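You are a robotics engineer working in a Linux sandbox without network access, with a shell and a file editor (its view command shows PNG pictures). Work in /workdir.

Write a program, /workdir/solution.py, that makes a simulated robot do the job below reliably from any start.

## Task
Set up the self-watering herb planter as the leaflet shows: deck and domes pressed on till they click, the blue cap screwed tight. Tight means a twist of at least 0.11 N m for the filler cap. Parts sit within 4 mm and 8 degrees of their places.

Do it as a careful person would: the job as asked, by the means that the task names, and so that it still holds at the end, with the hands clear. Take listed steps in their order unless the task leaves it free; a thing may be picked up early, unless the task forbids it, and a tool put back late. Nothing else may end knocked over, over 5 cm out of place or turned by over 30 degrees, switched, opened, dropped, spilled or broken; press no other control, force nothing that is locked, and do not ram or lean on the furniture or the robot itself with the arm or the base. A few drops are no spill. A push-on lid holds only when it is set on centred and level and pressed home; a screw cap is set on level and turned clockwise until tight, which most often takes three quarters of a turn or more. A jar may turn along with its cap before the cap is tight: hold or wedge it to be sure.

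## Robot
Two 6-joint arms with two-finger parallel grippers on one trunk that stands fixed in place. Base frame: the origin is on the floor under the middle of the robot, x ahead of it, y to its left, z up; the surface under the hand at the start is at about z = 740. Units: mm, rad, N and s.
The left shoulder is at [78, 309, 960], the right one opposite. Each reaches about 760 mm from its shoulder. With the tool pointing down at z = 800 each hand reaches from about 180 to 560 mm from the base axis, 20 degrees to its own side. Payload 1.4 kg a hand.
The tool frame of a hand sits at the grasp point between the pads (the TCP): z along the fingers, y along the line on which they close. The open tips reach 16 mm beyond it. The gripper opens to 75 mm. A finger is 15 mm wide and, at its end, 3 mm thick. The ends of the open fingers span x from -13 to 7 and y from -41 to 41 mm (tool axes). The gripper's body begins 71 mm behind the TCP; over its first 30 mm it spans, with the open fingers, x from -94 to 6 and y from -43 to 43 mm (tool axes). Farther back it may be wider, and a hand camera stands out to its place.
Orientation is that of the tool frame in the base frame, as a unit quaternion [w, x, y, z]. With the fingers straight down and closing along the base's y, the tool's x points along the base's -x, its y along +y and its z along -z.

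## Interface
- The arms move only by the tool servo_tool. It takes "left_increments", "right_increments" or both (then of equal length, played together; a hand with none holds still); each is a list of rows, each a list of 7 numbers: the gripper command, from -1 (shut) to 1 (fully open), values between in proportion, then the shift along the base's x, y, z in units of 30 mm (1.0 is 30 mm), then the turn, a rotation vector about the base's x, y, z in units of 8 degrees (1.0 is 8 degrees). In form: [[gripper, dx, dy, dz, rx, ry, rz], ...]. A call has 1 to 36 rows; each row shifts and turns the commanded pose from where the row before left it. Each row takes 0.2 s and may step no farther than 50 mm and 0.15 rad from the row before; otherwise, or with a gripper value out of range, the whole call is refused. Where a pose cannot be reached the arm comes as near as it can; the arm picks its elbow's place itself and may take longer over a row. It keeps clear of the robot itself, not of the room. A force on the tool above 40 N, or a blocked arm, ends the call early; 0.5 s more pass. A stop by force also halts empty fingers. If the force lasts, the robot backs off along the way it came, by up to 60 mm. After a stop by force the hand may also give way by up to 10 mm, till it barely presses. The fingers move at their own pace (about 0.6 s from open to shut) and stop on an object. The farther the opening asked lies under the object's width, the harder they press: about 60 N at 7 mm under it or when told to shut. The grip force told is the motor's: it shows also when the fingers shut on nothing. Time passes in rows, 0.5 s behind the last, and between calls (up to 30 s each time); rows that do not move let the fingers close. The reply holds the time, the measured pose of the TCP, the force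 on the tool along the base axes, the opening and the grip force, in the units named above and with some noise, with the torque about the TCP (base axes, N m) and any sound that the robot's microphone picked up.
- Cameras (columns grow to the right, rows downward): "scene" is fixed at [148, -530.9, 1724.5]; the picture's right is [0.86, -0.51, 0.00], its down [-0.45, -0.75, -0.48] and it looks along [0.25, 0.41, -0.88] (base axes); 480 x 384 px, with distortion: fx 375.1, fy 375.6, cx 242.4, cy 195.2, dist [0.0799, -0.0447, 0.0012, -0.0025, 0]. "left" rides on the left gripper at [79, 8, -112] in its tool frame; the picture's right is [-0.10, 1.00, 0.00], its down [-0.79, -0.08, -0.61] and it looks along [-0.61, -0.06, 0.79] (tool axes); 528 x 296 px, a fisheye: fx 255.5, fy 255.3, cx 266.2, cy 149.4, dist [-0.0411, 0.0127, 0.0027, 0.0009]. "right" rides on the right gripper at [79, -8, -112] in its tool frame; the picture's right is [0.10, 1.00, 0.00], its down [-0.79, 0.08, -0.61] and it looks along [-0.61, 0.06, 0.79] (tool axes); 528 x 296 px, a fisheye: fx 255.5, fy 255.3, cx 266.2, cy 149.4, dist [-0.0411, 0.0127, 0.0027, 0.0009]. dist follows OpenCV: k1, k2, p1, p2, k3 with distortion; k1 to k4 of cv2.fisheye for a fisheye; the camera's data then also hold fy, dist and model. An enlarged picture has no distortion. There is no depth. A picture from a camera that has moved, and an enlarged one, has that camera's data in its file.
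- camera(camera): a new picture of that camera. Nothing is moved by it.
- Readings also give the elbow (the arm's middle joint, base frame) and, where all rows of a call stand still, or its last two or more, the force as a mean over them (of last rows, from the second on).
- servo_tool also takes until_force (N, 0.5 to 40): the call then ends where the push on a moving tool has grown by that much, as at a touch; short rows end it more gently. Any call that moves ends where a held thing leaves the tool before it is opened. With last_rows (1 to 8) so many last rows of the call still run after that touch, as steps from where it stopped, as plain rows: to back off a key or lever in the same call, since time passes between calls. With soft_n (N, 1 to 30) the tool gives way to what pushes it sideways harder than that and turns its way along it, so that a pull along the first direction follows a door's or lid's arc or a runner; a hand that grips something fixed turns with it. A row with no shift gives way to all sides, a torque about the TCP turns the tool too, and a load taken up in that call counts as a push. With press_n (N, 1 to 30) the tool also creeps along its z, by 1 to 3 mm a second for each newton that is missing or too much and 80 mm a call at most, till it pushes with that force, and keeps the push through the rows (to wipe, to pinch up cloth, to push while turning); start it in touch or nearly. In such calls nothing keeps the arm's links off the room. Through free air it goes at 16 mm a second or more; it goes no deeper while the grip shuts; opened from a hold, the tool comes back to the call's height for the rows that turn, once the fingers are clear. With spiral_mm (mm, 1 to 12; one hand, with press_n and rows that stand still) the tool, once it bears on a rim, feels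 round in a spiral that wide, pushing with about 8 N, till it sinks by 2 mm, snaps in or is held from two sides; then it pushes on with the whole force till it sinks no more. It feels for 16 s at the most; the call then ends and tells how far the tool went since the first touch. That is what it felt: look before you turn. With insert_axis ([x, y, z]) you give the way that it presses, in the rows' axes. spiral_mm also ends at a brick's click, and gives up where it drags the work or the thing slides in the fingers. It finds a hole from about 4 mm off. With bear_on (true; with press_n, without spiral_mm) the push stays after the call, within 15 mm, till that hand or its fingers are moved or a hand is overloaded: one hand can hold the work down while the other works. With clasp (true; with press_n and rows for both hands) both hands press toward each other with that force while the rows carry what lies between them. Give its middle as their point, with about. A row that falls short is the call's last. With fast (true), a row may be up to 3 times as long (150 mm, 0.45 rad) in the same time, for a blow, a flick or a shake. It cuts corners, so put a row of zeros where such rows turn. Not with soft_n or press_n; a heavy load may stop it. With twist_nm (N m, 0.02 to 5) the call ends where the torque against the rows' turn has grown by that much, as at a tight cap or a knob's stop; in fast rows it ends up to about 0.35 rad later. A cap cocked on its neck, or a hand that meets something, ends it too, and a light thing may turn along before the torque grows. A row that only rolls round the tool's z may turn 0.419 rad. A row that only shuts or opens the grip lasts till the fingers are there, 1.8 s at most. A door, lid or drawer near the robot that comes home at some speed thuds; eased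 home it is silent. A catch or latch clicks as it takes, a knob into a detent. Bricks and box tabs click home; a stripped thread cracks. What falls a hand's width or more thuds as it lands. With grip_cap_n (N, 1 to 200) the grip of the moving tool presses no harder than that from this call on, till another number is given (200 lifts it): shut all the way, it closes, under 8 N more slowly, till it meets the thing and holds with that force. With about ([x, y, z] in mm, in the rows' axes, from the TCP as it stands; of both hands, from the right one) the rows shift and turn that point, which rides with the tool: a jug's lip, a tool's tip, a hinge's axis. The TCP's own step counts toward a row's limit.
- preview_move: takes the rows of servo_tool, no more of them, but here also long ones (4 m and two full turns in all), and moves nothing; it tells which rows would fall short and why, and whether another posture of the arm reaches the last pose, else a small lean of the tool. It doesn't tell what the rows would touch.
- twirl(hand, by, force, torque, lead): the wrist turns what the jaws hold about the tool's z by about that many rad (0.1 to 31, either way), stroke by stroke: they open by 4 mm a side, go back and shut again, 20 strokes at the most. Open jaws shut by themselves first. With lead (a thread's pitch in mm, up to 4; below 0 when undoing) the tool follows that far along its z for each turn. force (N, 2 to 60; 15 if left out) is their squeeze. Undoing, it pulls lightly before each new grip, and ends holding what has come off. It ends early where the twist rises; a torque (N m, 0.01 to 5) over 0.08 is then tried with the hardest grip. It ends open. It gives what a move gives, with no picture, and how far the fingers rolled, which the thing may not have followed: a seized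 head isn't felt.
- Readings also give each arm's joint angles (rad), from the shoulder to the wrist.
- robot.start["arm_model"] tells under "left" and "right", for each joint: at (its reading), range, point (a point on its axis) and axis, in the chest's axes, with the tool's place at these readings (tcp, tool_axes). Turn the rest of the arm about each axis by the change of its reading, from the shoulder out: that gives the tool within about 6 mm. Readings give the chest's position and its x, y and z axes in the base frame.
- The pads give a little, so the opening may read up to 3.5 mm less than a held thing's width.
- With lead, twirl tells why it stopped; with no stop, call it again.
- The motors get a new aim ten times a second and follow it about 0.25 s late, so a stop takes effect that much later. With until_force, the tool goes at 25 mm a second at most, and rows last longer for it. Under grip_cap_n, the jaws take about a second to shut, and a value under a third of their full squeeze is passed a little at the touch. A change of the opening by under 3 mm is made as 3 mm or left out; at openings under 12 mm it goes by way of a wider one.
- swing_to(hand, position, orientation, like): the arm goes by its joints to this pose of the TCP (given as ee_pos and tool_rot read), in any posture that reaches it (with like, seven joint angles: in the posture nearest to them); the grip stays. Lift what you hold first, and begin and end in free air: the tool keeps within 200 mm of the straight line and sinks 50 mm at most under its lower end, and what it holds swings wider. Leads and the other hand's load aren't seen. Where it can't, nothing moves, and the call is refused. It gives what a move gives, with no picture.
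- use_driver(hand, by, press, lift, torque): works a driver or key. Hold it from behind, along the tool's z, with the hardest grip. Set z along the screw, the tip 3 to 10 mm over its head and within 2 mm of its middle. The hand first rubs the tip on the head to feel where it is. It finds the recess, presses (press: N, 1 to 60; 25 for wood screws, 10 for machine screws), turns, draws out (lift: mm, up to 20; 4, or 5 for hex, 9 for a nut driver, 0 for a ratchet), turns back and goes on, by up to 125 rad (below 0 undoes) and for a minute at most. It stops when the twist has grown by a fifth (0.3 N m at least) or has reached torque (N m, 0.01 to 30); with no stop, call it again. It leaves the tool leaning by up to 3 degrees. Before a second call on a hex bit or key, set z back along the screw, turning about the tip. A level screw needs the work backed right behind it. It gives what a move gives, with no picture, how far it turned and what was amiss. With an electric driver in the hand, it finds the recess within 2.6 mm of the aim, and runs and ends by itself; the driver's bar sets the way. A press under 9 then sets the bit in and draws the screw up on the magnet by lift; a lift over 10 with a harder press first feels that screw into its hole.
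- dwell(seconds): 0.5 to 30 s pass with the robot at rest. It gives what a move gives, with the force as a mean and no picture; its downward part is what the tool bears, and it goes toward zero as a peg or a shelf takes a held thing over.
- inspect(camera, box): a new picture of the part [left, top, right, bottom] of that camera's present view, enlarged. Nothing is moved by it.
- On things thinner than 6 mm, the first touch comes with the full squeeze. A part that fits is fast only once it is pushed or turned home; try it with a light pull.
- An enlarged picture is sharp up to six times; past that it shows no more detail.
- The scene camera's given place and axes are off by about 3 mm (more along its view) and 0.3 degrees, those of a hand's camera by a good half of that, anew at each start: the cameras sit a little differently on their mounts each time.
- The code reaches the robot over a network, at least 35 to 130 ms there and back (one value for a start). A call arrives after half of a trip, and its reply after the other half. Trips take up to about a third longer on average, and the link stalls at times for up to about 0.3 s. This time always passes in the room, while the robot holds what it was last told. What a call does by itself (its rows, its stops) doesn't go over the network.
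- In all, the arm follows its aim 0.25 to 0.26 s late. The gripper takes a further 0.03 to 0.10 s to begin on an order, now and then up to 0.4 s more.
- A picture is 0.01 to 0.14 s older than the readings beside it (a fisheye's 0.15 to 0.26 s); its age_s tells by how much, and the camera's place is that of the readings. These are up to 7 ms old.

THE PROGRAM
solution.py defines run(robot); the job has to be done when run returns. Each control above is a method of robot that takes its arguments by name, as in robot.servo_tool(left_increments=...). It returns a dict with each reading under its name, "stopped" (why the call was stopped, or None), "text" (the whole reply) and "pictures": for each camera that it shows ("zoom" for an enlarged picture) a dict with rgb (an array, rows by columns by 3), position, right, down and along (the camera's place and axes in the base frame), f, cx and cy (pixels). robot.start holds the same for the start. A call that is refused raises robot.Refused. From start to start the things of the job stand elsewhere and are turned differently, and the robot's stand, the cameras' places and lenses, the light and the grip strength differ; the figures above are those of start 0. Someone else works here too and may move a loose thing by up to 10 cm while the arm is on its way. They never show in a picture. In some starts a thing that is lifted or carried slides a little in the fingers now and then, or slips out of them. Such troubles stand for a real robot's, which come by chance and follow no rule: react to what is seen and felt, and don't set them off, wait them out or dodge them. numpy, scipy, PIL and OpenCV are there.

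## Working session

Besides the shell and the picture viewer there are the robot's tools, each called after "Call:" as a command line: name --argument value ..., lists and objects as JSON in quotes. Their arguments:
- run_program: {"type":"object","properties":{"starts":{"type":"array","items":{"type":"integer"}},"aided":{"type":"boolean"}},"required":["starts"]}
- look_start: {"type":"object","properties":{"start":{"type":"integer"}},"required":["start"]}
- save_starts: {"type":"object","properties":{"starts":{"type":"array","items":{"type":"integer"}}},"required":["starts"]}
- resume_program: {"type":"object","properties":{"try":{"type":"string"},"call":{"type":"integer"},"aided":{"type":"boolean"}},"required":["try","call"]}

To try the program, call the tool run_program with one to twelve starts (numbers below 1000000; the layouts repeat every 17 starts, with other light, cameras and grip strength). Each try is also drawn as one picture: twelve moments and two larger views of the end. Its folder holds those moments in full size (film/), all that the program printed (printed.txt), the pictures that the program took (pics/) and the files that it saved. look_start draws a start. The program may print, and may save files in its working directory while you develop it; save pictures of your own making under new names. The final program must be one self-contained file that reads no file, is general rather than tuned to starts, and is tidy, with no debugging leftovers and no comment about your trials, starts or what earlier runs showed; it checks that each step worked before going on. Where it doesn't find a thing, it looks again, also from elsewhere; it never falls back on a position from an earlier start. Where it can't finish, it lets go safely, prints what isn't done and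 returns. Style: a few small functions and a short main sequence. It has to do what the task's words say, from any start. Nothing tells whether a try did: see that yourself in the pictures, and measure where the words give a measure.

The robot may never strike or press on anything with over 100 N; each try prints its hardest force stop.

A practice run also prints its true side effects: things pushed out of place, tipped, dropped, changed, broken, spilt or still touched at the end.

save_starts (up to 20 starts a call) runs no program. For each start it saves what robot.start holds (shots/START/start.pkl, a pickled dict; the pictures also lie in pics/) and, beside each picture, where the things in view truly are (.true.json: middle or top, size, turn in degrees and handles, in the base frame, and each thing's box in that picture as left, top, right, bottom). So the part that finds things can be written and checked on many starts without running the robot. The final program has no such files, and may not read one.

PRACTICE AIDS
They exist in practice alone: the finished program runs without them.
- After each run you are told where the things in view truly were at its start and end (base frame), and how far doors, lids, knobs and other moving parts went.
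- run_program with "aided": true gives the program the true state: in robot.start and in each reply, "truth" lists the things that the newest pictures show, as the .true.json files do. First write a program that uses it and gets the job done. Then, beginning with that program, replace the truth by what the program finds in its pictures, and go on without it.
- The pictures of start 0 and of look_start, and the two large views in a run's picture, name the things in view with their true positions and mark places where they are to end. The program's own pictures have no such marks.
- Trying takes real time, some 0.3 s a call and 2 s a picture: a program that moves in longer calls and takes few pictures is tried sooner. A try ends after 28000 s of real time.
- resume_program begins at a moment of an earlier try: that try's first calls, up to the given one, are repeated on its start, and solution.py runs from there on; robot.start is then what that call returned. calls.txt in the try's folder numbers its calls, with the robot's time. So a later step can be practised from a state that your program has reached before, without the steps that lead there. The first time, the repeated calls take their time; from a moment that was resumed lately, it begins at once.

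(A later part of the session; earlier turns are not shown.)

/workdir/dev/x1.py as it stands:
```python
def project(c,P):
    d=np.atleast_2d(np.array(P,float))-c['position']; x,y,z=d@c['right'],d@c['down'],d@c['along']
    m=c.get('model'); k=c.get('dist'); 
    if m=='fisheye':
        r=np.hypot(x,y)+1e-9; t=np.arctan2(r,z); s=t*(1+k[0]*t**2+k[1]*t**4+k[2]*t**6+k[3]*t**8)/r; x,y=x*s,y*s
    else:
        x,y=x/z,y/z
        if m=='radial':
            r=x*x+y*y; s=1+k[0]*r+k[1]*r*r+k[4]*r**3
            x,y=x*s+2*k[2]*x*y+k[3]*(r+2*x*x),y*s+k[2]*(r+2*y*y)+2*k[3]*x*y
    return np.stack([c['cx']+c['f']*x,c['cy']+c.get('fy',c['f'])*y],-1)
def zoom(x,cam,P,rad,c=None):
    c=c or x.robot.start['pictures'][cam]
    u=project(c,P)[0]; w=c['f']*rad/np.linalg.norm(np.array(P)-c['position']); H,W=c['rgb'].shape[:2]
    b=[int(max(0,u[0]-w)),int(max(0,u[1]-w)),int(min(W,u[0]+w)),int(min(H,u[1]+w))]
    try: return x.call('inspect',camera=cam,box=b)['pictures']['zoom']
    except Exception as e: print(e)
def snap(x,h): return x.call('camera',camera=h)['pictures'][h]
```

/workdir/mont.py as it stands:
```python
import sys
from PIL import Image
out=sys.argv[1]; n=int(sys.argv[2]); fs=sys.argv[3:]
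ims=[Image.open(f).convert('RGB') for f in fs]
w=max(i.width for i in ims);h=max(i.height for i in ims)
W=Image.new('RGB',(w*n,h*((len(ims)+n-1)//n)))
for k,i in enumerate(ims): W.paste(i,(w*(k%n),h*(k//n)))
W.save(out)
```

View /workdir/m.png

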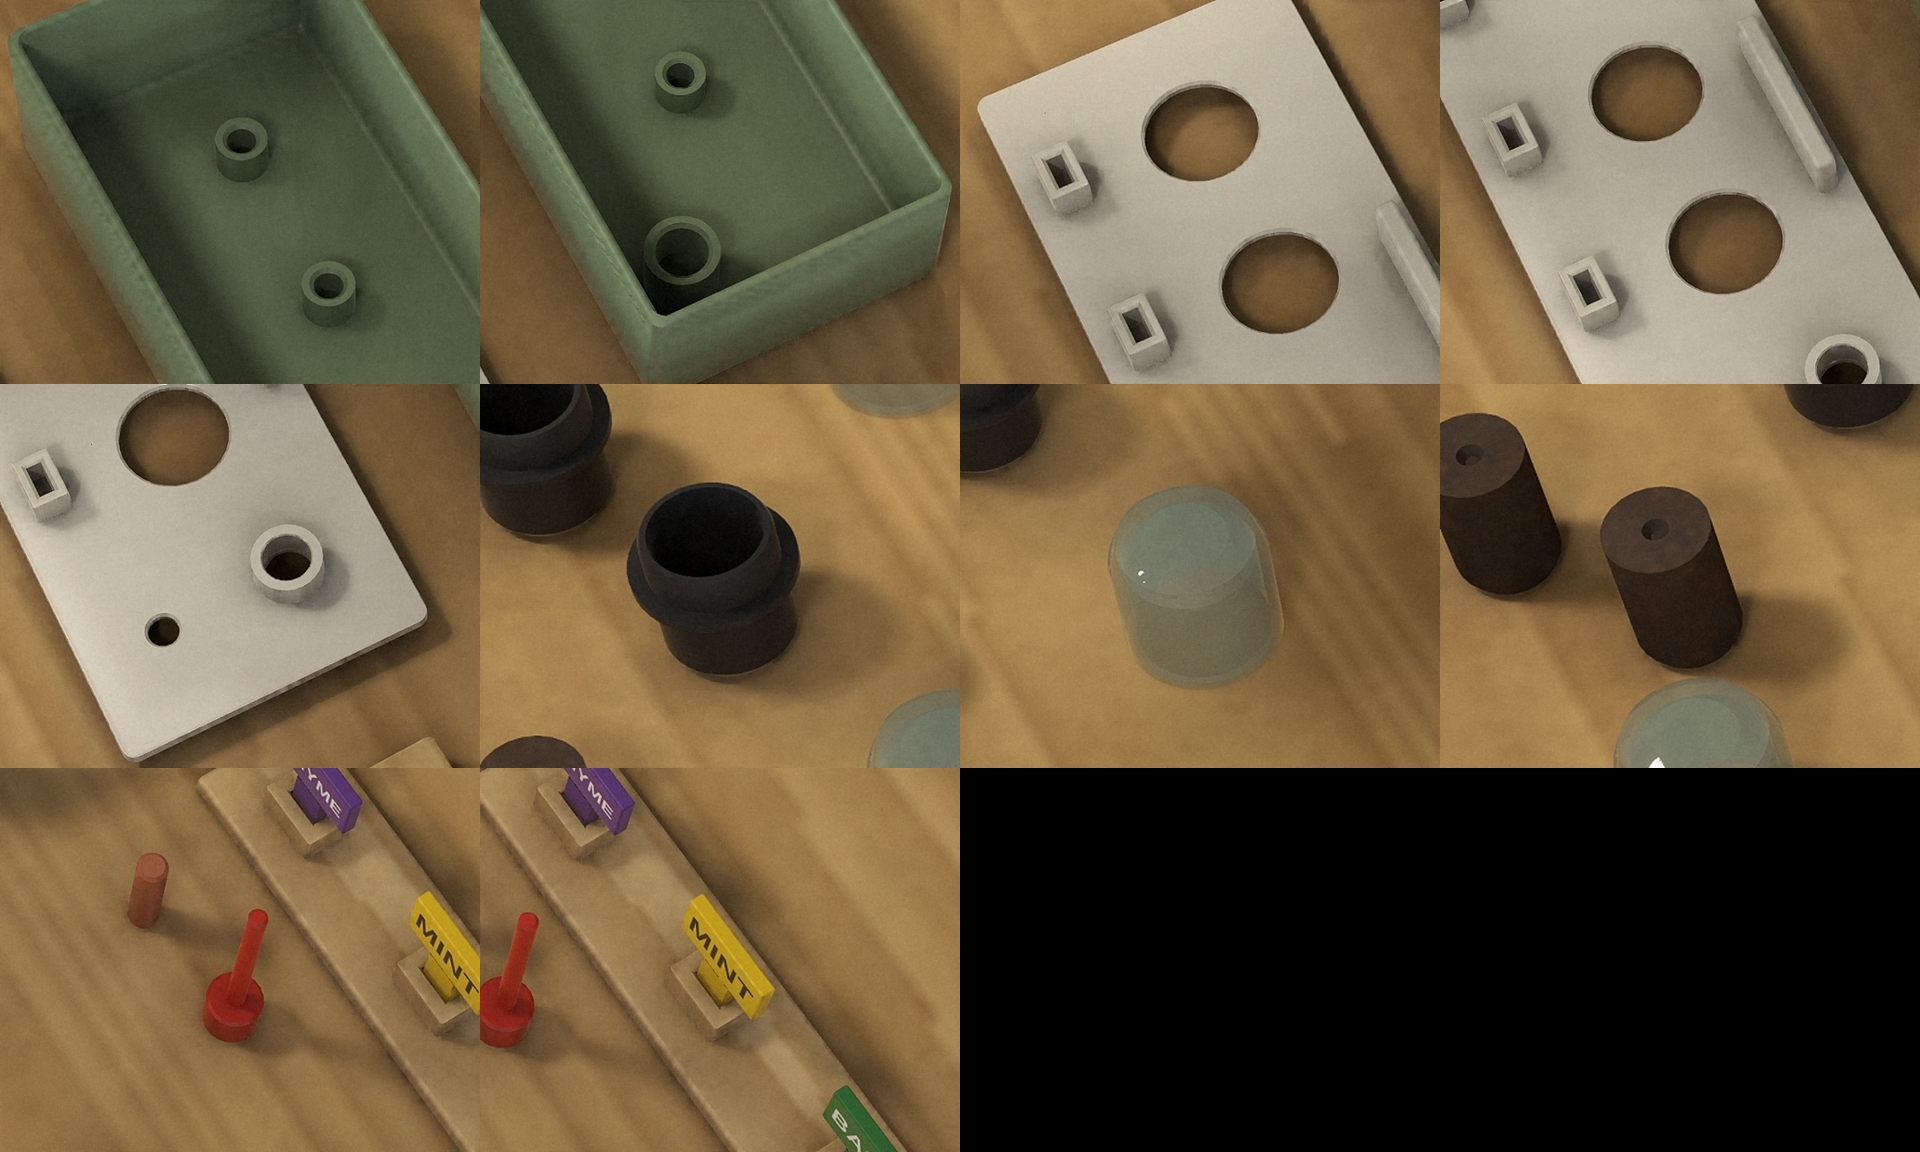

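```bash
cd /workdir/runs/006*/pics; python3 /workdir/mont.py /workdir/m.png 4 $(for i in 016 021 025 030 038 042 047 056 076 081 085 090 099 100 109 114; do echo ${i}_zoom.png; done)
```

```text
(no output)
```

View /workdir/m.png

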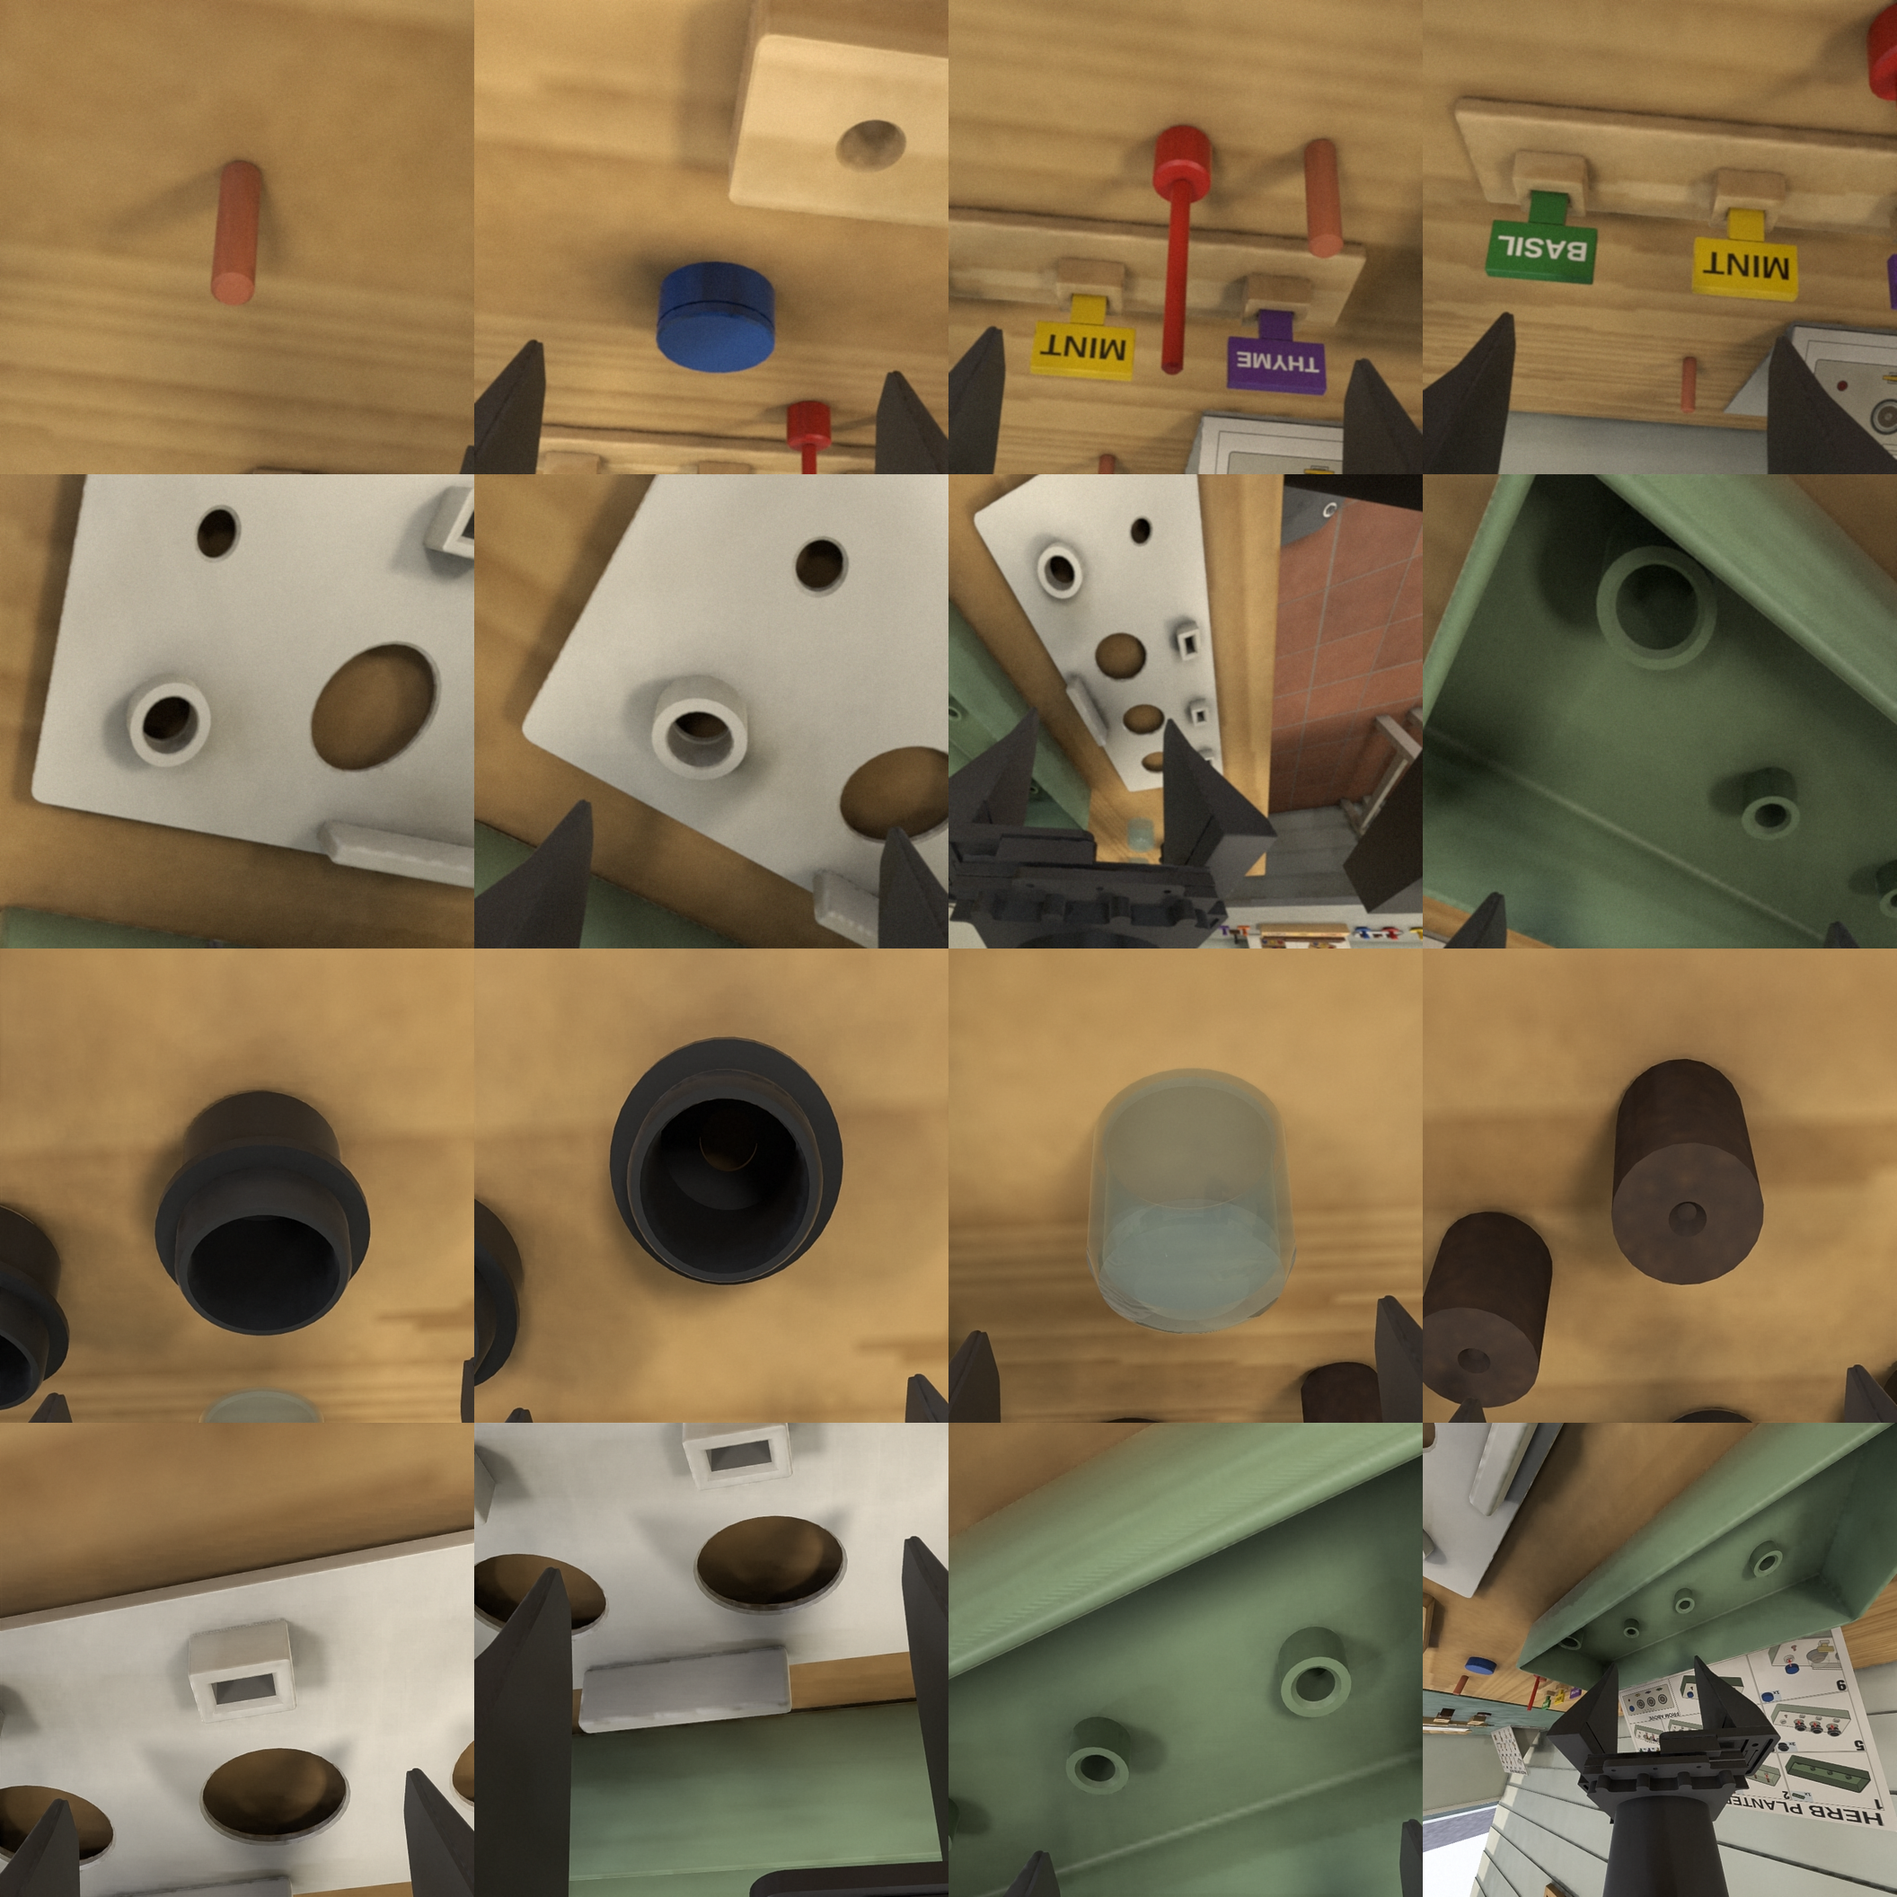

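```bash
cd /workdir; cat dev/x0.py dev/kin0.py dev/x1.py - > /tmp/t.py <<'E'
import json
def cam(n):
    c=json.load(open(f'runs/006_start1/pics/{n:03d}_zoom.json')); return {k:np.array(v) for k,v in c.items()}
def bp(n,u,v,z,o,yaw):
    c=cam(n); d=c['along']+c['right']*(u-c['cx'])/c['f']+c['down']*(v-c['cy'])/c['f']; P=c['position']+d*(z-c['position'][2])/d[2]
    a=np.radians(yaw); q=P[:2]-o; return np.array([q[0]*np.cos(a)+q[1]*np.sin(a),-q[0]*np.sin(a)+q[1]*np.cos(a)]), np.linalg.norm(P-c['position'])/c['f']
T=(np.array([530,33]),-93);D=(np.array([358,45]),-93)
print('corner',bp(3,8,33,805,*T),bp(4,180,330,805,*T),bp(4,472,185,805,*T))
for z in (755,757): print(z,bp(3,241,141,z,*T),bp(3,329,286,z,*T),bp(4,200,75,z,*T))
print('float',bp(4,201,250,763,*T))
print('deck',bp(5,15,100,752,*D),bp(7,130,378,752,*D),bp(7,430,235,752,*D))
print('holes',bp(5,240,131,752,*D),bp(5,320,280,752,*D),bp(6,285,242,752,*D),bp(7,163,246,752,*D))
print('slots',bp(5,98,168,764,*D),bp(5,177,318,764,*D),bp(6,146,283,764,*D),'neck',bp(7,287,173,764,*D))
print('fin',bp(6,308,22,774,*D),bp(6,385,168,774,*D))
E
python3 /tmp/t.py
```

```text
corner (array([-148.71,  -59.71]), np.float64(0.35835709545580136)) (array([151.12, -60.85]), np.float64(0.34409533877556964)) (array([148.14,  56.75]), np.float64(0.3542253809395882))
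755 (array([-101.9 ,    7.07]), np.float64(0.36664952163919146)) (array([-31.31,   7.08]), np.float64(0.35605791692882494)) (array([38.92,  6.72]), np.float64(0.3780880064053236))
757 (array([-100.6,    6.5]), np.float64(0.36592656093399734)) (array([-30.15,   6.51]), np.float64(0.3553558407838405)) (array([39.94,  6.15]), np.float64(0.3773424912591039))
float (array([108.38, -29.53]), np.float64(0.36371538848216334))
deck (array([-149.5 ,  -62.06]), np.float64(0.3723909879412045)) (array([151.62, -59.45]), np.float64(0.3588090611073183)) (array([151.09,  58.68]), np.float64(0.3627075548025194))
holes (array([-99.93,   5.18]), np.float64(0.3654439215361114)) (array([-29.96,   6.29]), np.float64(0.35453931094631064)) (array([40.83,  6.61]), np.float64(0.36290706481738744)) (array([110.86, -28.68]), np.float64(0.36457765661237995))
slots (array([-100.87,  -46.74]), np.float64(0.36144715945575506)) (array([-31.72, -44.85]), np.float64(0.3505248553492595)) (array([ 39.29, -45.04]), np.float64(0.3584706507081054)) neck (array([110.56,  21.64]), np.float64(0.3626236682935963))
fin (array([-26.64,  48.36]), np.float64(0.3686230466398185)) (array([41.36, 47.87]), np.float64(0.3582655838757819))
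```

```bash
cd /workdir; cat dev/x0.py dev/kin0.py dev/x1.py - > /tmp/t.py <<'E'
import json,cv2
rows={}
for s in range(17):
    st=pickle.load(open(f'shots/{s}/start.pkl','rb'))
    for cn in ['scene','left','right']:
        c=st['pictures'][cn]; im=c['rgb'].astype(float)
        # wood
        g=np.array([[x,y,740] for x in range(300,700,10) for y in range(-450,550,10)]); u=project(c,g).round().astype(int)
        ok=(u[:,0]>=0)&(u[:,1]>=0)&(u[:,0]<im.shape[1])&(u[:,1]<im.shape[0]); px=im[u[ok,1],u[ok,0]]
        w=px[(px[:,0]>px[:,1]*1.1)&(px[:,1]>px[:,2]*1.2)&(px[:,1]>40)]; w=np.median(w,0)
        line=f"{s:2d} {cn:5s} wood {w} {np.log(w[0]/w[1]):.2f} {np.log(w[2]/w[1]):.2f}"
        if cn=='scene':
            for t in json.load(open(f'shots/{s}/pics/000_{cn}.true.json'))['things']:
                if 'box' not in t: continue
                P=np.array(t['centre']); 
                if 'marker' in t['name']: P[2]=782
                if 'float' in t['name']: P[2]=748
                if 'deck' in t['name']: P[2]=752;P[0]-=25
                u=project(c,P)[0].round().astype(int)
                if 0<=u[0]<480 and 0<=u[1]<384:
                    v=im[u[1],u[0]]; r=np.log((v+4)/(w+4)); rows.setdefault(t['name'],[]).append([r[0]-r[1],r[2]-r[1],r[1]])
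        if s<9: print(line)
for k,v in rows.items(): print(k,len(v),np.percentile(v,[15,50,85],axis=0).T.tolist().__repr__()[:0],np.percentile(v,[15,50,85],axis=0).T.ravel())
E
python3 /tmp/t.py
```

```text
 0 scene wood [157. 128.  85.] 0.20 -0.41
 0 left  wood [150. 123.  83.] 0.20 -0.39
 0 right wood [153. 125.  83.] 0.20 -0.41
 1 scene wood [139. 107.  66.] 0.26 -0.48
 1 left  wood [162. 127.  81.] 0.24 -0.45
 1 right wood [166. 131.  81.] 0.24 -0.48
 2 scene wood [170. 136.  87.] 0.22 -0.45
 2 left  wood [201. 167. 115.] 0.19 -0.37
 2 right wood [155. 127.  83.] 0.20 -0.43
 3 scene wood [119.   92.   56.5] 0.26 -0.49
 3 left  wood [123.  93.  56.] 0.28 -0.51
 3 right wood [136. 109.  70.] 0.22 -0.44
 4 scene wood [188. 150.  95.] 0.23 -0.46
 4 left  wood [204. 164. 104.] 0.22 -0.46
 4 right wood [192. 154.  99.] 0.22 -0.44
 5 scene wood [178. 141.  89.] 0.23 -0.46
 5 left  wood [162. 133.  83.] 0.20 -0.47
 5 right wood [151. 127.  84.] 0.17 -0.41
 6 scene wood [159. 129.  85.] 0.21 -0.42
 6 left  wood [131. 109.  71.] 0.18 -0.43
 6 right wood [135.  104.5  66. ] 0.26 -0.46
 7 scene wood [137. 108.  67.] 0.24 -0.48
 7 left  wood [146. 119.  77.] 0.20 -0.44
 7 right wood [159. 132.  90.] 0.19 -0.38
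 8 scene wood [164. 129.  74.] 0.24 -0.56
 8 left  wood [138. 106.  59.] 0.26 -0.59
 8 right wood [160. 127.  71.] 0.23 -0.58
planter trough 17  [-0.37 -0.35 -0.29  0.11  0.16  0.32 -0.67 -0.32 -0.09]
plant cup 49  [-0.24 -0.18 -0.14  0.31  0.37  0.42 -1.76 -1.36 -1.18]
peat pellet 49  [-0.04  0.01  0.08  0.12  0.22  0.29 -1.39 -1.2  -0.87]
basil marker 16  [-0.49 -0.41 -0.19 -0.23 -0.01  0.11 -0.29 -0.17  0.11]
clay wick 45  [ 0.04  0.17  0.28 -0.09  0.04  0.09 -0.58 -0.31 -0.16]
thyme marker 17  [ 0.02  0.06  0.2   0.44  0.64  0.9  -0.76 -0.44 -0.17]
mint marker 17  [-0.05 -0.03  0.01 -1.37 -0.62 -0.37 -0.21  0.04  0.25]
level float 16  [ 0.59  0.79  0.9  -0.04  0.09  0.24 -1.1  -0.98 -0.86]
planter deck 17  [-0.21 -0.19 -0.17  0.35  0.36  0.4   0.12  0.41  0.47]
seed dome 17  [-0.28 -0.26 -0.21  0.24  0.3   0.34 -0.11 -0.01  0.09]
```

```bash
cd /workdir; cat > dev/geo.py <<'E'
# offline bundle adjustment of part geometry from survey pictures
import numpy as np, json, cv2, pickle, sys
from scipy.optimize import least_squares
from scipy.spatial import ConvexHull, cKDTree
from scipy.ndimage import map_coordinates, gaussian_filter
from scipy.spatial.transform import Rotation as Rot
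np.set_printoptions(precision=2,suppress=True,linewidth=200)
def load(n,run='006_start1',cam='zoom'):
    c=json.load(open(f'/workdir/runs/{run}/pics/{n:03d}_{cam}.json')); c={k:np.array(v) for k,v in c.items()}
    c['rgb']=cv2.imread(f'/workdir/runs/{run}/pics/{n:03d}_{cam}.png')[:,:,::-1].astype(np.float32)
    c['R']=Rot.from_matrix(np.array([c['right'],c['down'],c['along']])).as_matrix(); return c
def pr(c,X): return np.stack([c['cx']+c['f']*X[:,0]/X[:,2],c['cy']+c['f']*X[:,1]/X[:,2]],-1)
def pose0(c,o,yaw):
    R=Rot.from_euler('z',yaw,degrees=True).as_matrix(); return np.r_[Rot.from_matrix(c['R']@R).as_rotvec(), c['R']@(np.array(o)-c['position'])]
def tf(p,X): return Rot.from_rotvec(p[:3]).apply(X)+p[3:]
def eye(p): return -Rot.from_rotvec(p[:3]).inv().apply(p[3:])
def circ(x,y,z,r,n=90,a0=0,a1=2*np.pi):
    a=np.linspace(a0,a1,n); return np.c_[x+r*np.cos(a),y+r*np.sin(a),np.full(n,z)]
def line(a,b,n=30): return np.linspace(a,b,n)
def draw(c,p,curves,scale=1,crop=None):
    im=cv2.resize(c['rgb'].clip(0,255).astype(np.uint8),None,fx=scale,fy=scale,interpolation=cv2.INTER_CUBIC)
    for X in curves:
        Y=tf(p,X); Y=Y[Y[:,2]>5]
        for u in pr(c,Y):
            u=((u+.5)*scale-.5).round().astype(int)
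            if 0<=u[0]<im.shape[1] and 0<=u[1]<im.shape[0]: im[u[1],u[0]]=(255,0,255)
    return im
def show(ims,n,fn='/workdir/m.png'):
    h=max(i.shape[0] for i in ims);w=max(i.shape[1] for i in ims); W=np.zeros((h*((len(ims)+n-1)//n),w*n,3),np.uint8)
    for k,i in enumerate(ims): W[h*(k//n):h*(k//n)+i.shape[0],w*(k%n):w*(k%n)+i.shape[1]]=i
    cv2.imwrite(fn,W[:,:,::-1])
def nrm(u):
    t=np.gradient(u,axis=0); t/=np.linalg.norm(t,axis=1)[:,None]+1e-9; return np.c_[t[:,1],-t[:,0]]
def find(c,p,curves,L):
    if 'g' not in c: c['g']=gaussian_filter(np.sqrt(c['rgb']+2)*20,(.8,.8,0))
    out=[]; H,W=c['rgb'].shape[:2]; s=np.arange(-L,L+.01,.25)
    for X in curves:
        Y=tf(p,X); u=pr(c,Y); n=nrm(u); q=u[:,None]+s[None,:,None]*n[:,None]
        I=np.stack([map_coordinates(c['g'][...,k],[q[...,1],q[...,0]],order=1,mode='nearest') for k in range(3)],-1)
        g=np.zeros(I.shape[:2]); g[:,2:-2]=np.linalg.norm(I[:,4:]-I[:,:-4],axis=2)
        pk=np.zeros_like(g); pk[:,3:-3]=g[:,3:-3]*((g[:,3:-3]>=g[:,2:-4])&(g[:,3:-3]>=g[:,4:-2]))
        k=(pk*np.exp(-.5*(s/L*1.5)**2)).argmax(1); i=np.arange(len(k))
        ok=(Y[:,2]>10)&(u[:,0]>3)&(u[:,1]>3)&(u[:,0]<W-3)&(u[:,1]<H-3)&(pk[i,k]>2.5)
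        out.append((q[i,k],n,ok))
    return out
def bundle(views,poses,model,par,free,Ls=(8,5,3,2.5,2),fixpose=False):
    par=dict(par); poses=[p.copy() for p in poses]
    for it,L in enumerate(Ls):
        fr=free if it else []
        M=[find(c,p,model(par,eye(p)),L*c.get('k',1)) for c,p in zip(views,poses)]
        def res(x):
            q=dict(par); q.update(zip(fr,x[:len(fr)])); r=[]
            for i,c in enumerate(views):
                p=x[len(fr)+6*i:][:6]
                for X,(e,n,ok) in zip(model(q,eye(p)),M[i]): r.append(((pr(c,tf(p,X))-e)*n).sum(1)[ok])
            r.append([(q[k]-par[k])*.3 for k in fr]); return np.concatenate(r)
        S=least_squares(res,np.r_[[par[k] for k in fr],np.concatenate(poses)],loss='cauchy',f_scale=max(.35,L/6),x_scale='jac',max_nfev=15)
        par.update(zip(fr,S.x[:len(fr)])); poses=list(S.x[len(fr):].reshape(-1,6))
    print('med',np.median(abs(S.fun)),{k:round(float(v),2) for k,v in par.items()}); return par,poses
def shift(c,p,model,par,rng=60):
    # coarse turn of the camera by edge energy
    g=gaussian_filter(np.sqrt(c['rgb']+2)*20,(1.5,1.5,0)); gy,gx=np.gradient(g,axis=(0,1)); best=(-1,)
    U=[];N=[]
    for X in model(par,eye(p)):
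        Y=tf(p,X);u=pr(c,Y);n=nrm(u);ok=Y[:,2]>10;U.append(Y[ok][::2]);N.append(n[ok][::2])
    Y=np.concatenate(U);n=np.concatenate(N);H,W=g.shape[:2]
    for rz in np.radians([-4,-2,0,2,4]):
      for rx in np.arange(-.1,.1,3/c['f']):
        for ry in np.arange(-.1,.1,3/c['f']):
            R=Rot.from_rotvec([rx,ry,rz]); u=pr(c,R.apply(Y)).round().astype(int); ok=(u[:,0]>0)&(u[:,1]>0)&(u[:,0]<W)&(u[:,1]<H); u=u[ok]
            s=np.minimum(np.linalg.norm(gx[u[:,1],u[:,0]]*n[ok,:1]+gy[u[:,1],u[:,0]]*n[ok,1:],axis=1),8).sum()
            if s>best[0]: best=(s,R)
    R=best[1]; return np.r_[(R*Rot.from_rotvec(p[:3])).as_rotvec(),R.apply(p[3:])]
def err(c,p,o,yaw):
    p0=pose0(c,o,yaw); R=Rot.from_euler('z',yaw,degrees=True)
    return R.apply(eye(p)-eye(p0)), np.degrees(R.apply((Rot.from_rotvec(p[:3]).inv()*Rot.from_rotvec(p0[:3])).as_rotvec()))
E
cat > /tmp/deck.py <<'E'
import sys; sys.path.insert(0,'/workdir/dev')
from geo import *
def rect(x,y,z,a,b,n=10,m=1):
    return [line([x-a+m,y+s*b,z],[x+a-m,y+s*b,z],n) for s in(1,-1)]+[line([x+s*a,y-b+m,z],[x+s*a,y+b-m,z],n) for s in(1,-1)]
def deck(q,e):
    C=[]
    for s in (1,-1):
        C.append(line([-144,60*s,12],[144,60*s,12],80)); C.append(line([150*s,-54,12],[150*s,54,12],40))
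        if e[1]*s>60: C.append(line([-144,60*s,12-q['t']],[144,60*s,12-q['t']],80))
        else: C.append(C[-2])
    for i in range(3):
        x=q['hx']+q['pitch']*i
        C.append(circ(x,q['hy'],12,q['hr']))
        C+=rect(x,q['sy'],12+q['sh'],q['sa'],q['sb'])+rect(x,q['sy'],12+q['sh']-q['sd'],q['ia'],q['ib'])
    C+= [circ(q['fx'],q['fy'],12,q['fr'],50),circ(q['nx'],q['ny'],12+q['nh'],q['nr'],60),circ(q['nx'],q['ny'],12+q['nh'],q['ni'],60)]
    return C
par=dict(t=3,hx=-100,pitch=70,hy=7,hr=21,sy=-45,sh=12,sa=10,sb=6,sd=1,ia=6.5,ib=3,fx=110,fy=-28,fr=6,nx=110,ny=22,nh=12,nr=13,ni=9)
ids=[2,5,6,7,38,42,47,95,99,100]; V=[load(i) for i in ids]; o=[358,45,740]
P=[pose0(c,o,-93) for c in V]
P=[shift(c,p,deck,par) if i>12 else p for i,c,p in zip(ids,V,P)]
par,P=bundle(V,P,deck,par,list(par),Ls=(8,6,4,3,2.5,2))
for i,c,p in zip(ids,V,P): print(i,*err(c,p,o,-93))
pickle.dump((par,P),open('/tmp/deck.pkl','wb'))
show([draw(c,p,deck(par,eye(p))) for c,p in zip(V,P)][1:],3)
E
time python3 /tmp/deck.py
```

```text
med 0.24623034525249332 {'t': 2.98, 'hx': -99.37, 'pitch': 69.87, 'hy': 7.83, 'hr': 20.32, 'sy': -44.06, 'sh': 14.3, 'sa': 10.34, 'sb': 6.83, 'sd': 1.06, 'ia': 6.41, 'ib': 2.93, 'fx': 110.08, 'fy': -28.02, 'fr': 5.47, 'nx': 109.78, 'ny': 22.08, 'nh': 12.09, 'nr': 13.05, 'ni': 8.83}
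2 [-2.81  4.17 -0.47] [-0.1   0.01 -0.52]
5 [-6.52  6.54  2.23] [-0.27 -0.18 -0.53]
6 [-3.88  7.45  1.05] [-0.27 -0.03 -0.54]
7 [-5.19 -4.73 -4.08] [ 0.38 -0.15 -0.43]
38 [-5.05  1.01  1.63] [ 0.94 -1.54  0.92]
42 [-3.35 -0.36  0.71] [ 1.22 -1.14  0.85]
47 [-2.89 -0.06  0.03] [ 1.13 -1.05  0.77]
95 [-0.53 -1.49  1.94] [0.03 1.16 1.87]
99 [1.66 1.01 1.2 ] [-0.58  1.2   1.51]
100 [1.52 0.89 0.96] [-0.56  1.13  1.54]
real	1m2.864s
user	1m10.721s
sys	0m0.315s
```

View /workdir/m.png

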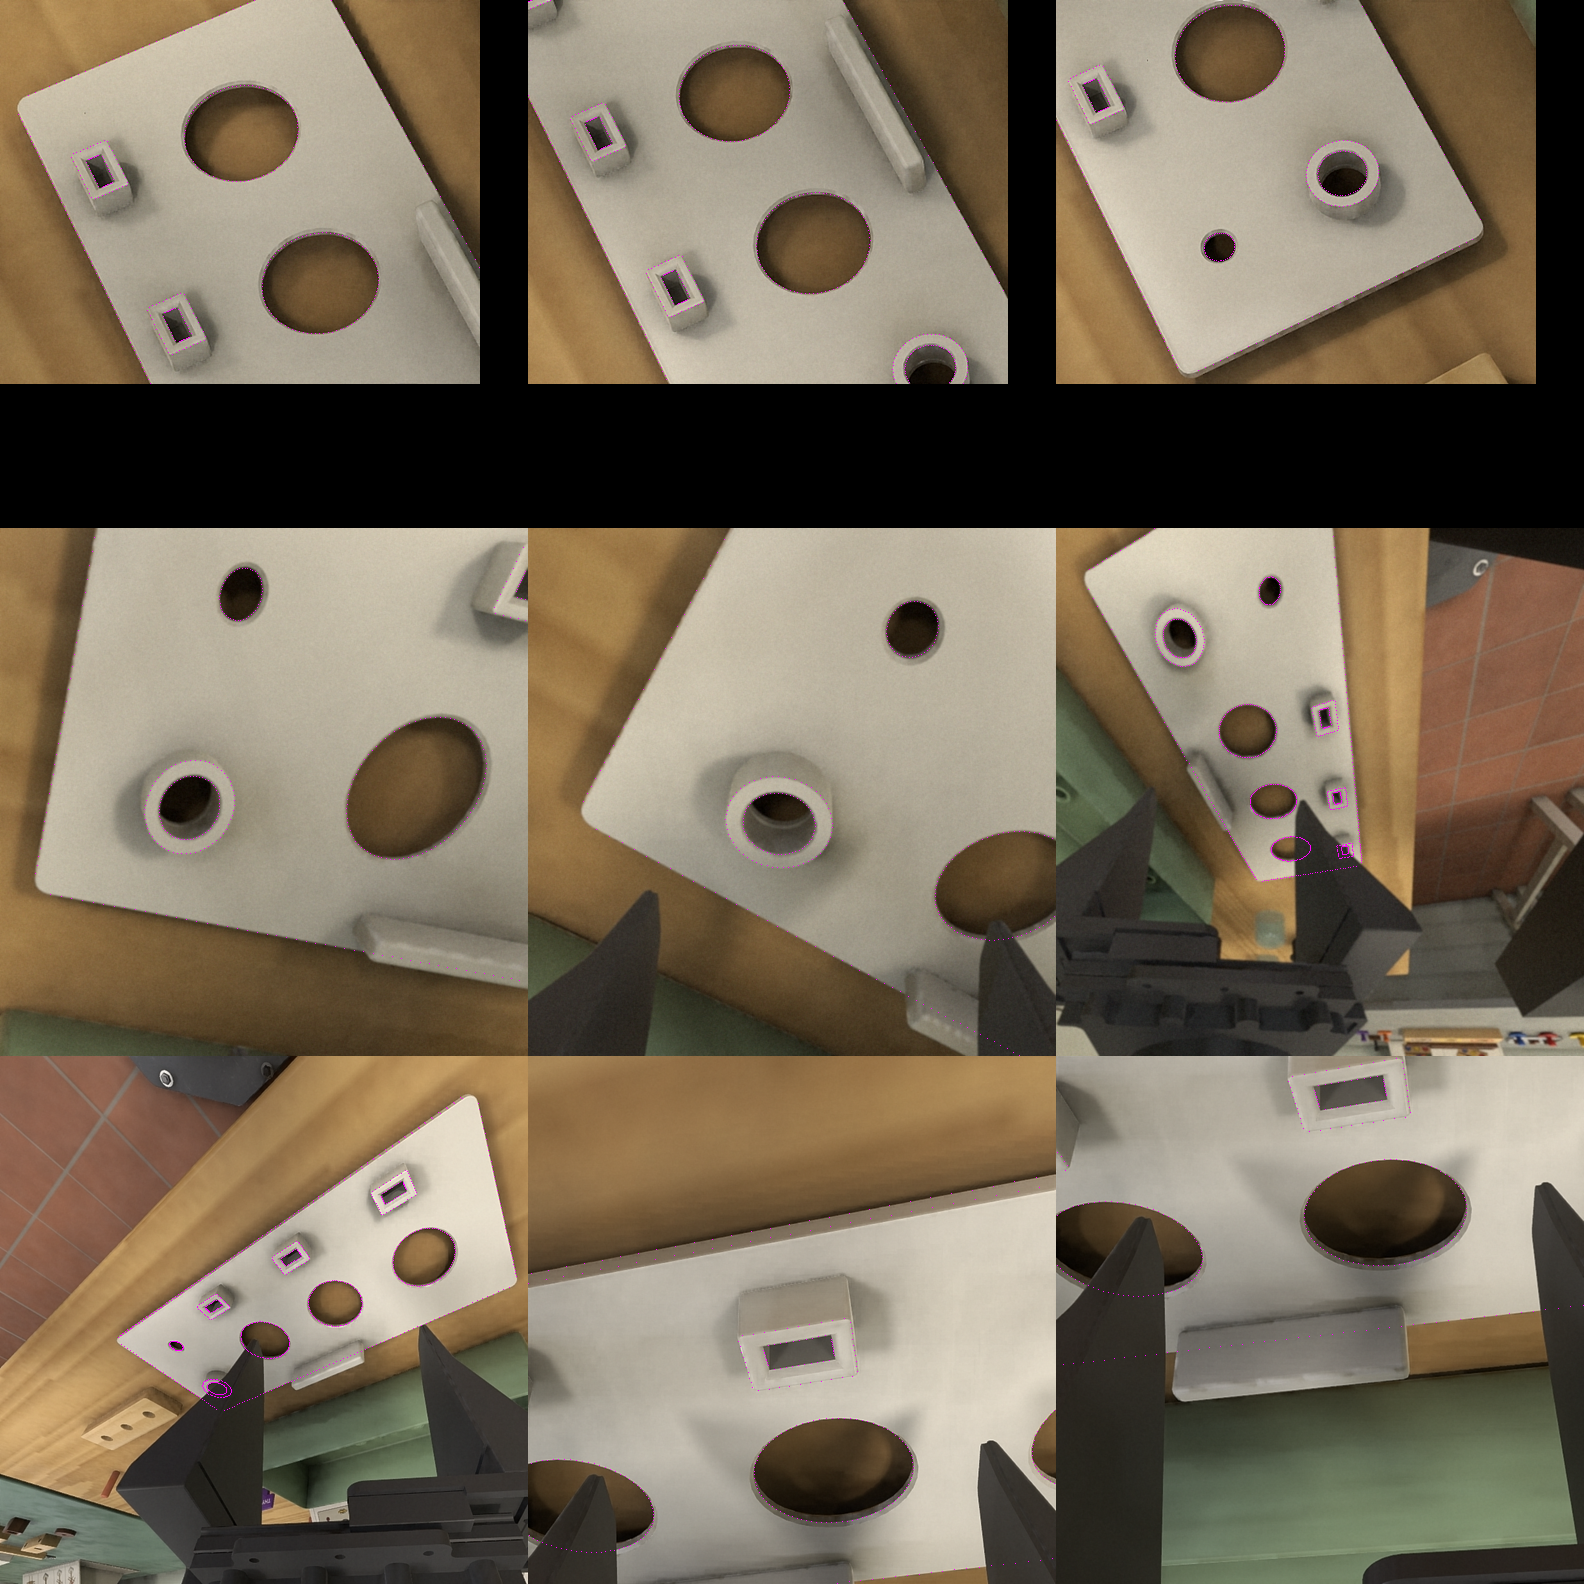

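```bash
cd /workdir; cat > /tmp/tr.py <<'E'
import sys; sys.path.insert(0,'/workdir/dev')
from geo import *
def rev(e,prof,vis=None):
    # side lines of frusta
    C=[];a=np.arctan2(e[1],e[0]);d=np.hypot(e[0],e[1])
    for r,z0,z1 in prof:
        b=np.arccos(r/d)
        for s in(1,-1): C.append(line([r*np.cos(a+s*b),r*np.sin(a+s*b),z0],[r*np.cos(a+s*b),r*np.sin(a+s*b),z1],15))
    return C
def near(e,z,r,w=1.3,x=0,y=0): a=np.arctan2(e[1]-y,e[0]-x); return circ(x,y,z,r,40,a-w,a+w)
def far(e,z,r,w=1.3,x=0,y=0): a=np.arctan2(e[1]-y,e[0]-x)+np.pi; return circ(x,y,z,r,40,a-w,a+w)
def trough(q,e):
    C=[];b=q['b']
    for ax,h,l in((1,60,150),(0,150,60)):
      for s in (1,-1):
        def L(off,z):
            a=np.zeros(3);a[ax]=s*off;a[1-ax]=-l+6;a[2]=z;c=a.copy();c[1-ax]=l-6; return line(a,c,60)
        if e[ax]*s>h: C.append(L(h-q['b0'],0))
        else:
            t=np.arctan2(h-e[ax]*s,e[2]-65)
            C.append(L(h-b+b*np.cos(t),65-b+b*np.sin(t)))
    for i in range(3):
        x=q['hx']+q['pitch']*i
        C+=[circ(x,q['hy'],q['h'],q['ro'],50),circ(x,q['hy'],q['h']-q['cd'],q['ri'],40),near(e,q['fl'],q['ro'],1,x,q['hy'])]
    C+=[circ(q['fx'],q['fy'],q['fh'],q['fo'],50),circ(q['fx'],q['fy'],q['fh']-q['cd'],q['fi'],50)]
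    return C
if __name__=='__main__':
  par=dict(b=1.2,b0=.5,hx=-100,pitch=70,hy=8,h=17,ro=9.3,ri=5.4,cd=1.2,fl=3,fx=110,fy=-28,fh=23,fo=13.5,fi=9.8)
  ids=[1,3,4,51,56,57,61,66,70,105,109,114]; V=[load(i) for i in ids]; o=[530,33,740]
  P=[pose0(c,o,-93) for c in V]
  P=[shift(c,p,trough,par) if i>12 else p for i,c,p in zip(ids,V,P)]
  par,P=bundle(V,P,trough,par,list(par),Ls=(8,6,4,3,2.5,2))
  for i,c,p in zip(ids,V,P): print(i,*err(c,p,o,-93))
  pickle.dump((par,P),open('/tmp/tr.pkl','wb'))
  show([draw(c,p,trough(par,eye(p))) for c,p in zip(V,P)][1:],4)
E
time python3 /tmp/tr.py
```

```text
med 0.2493185903529171 {'b': 13.77, 'b0': -1.82, 'hx': -98.48, 'pitch': 70.12, 'hy': 6.37, 'h': 14.72, 'ro': 9.55, 'ri': 5.23, 'cd': 1.48, 'fl': 0.85, 'fx': 111.89, 'fy': -29.75, 'fh': 23.15, 'fo': 14.01, 'fi': 9.59}
1 [ 5.24  1.12 -2.55] [-0.19  0.2   0.13]
3 [-9.87 -0.97 -8.85] [-0.08 -0.72  0.23]
4 [ 0.53  1.25 -5.66] [-0.15 -0.1   0.16]
51 [-2.67 -3.31 -3.91] [ 1.03 -1.18  2.15]
56 [-3.19 -2.91 -4.11] [ 0.92 -1.19  2.21]
57 [-3.36 -2.73 -4.  ] [ 0.82 -1.23  2.21]
61 [-1.32 -4.78 -3.64] [ 0.6  -0.81  1.76]
66 [-4.23  0.68  0.78] [ 0.5  -0.38  1.63]
70 [-4.11 -3.97 -4.53] [ 0.88 -2.01  1.56]
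105 [-3.16 -3.47 -4.03] [-0.84  0.9   2.08]
109 [-3.77 -0.92 -6.37] [-0.72  0.85  2.46]
114 [-4.76  0.13 -8.52] [-0.98  0.92  1.71]
real	0m42.593s
user	0m51.977s
sys	0m0.328s
```

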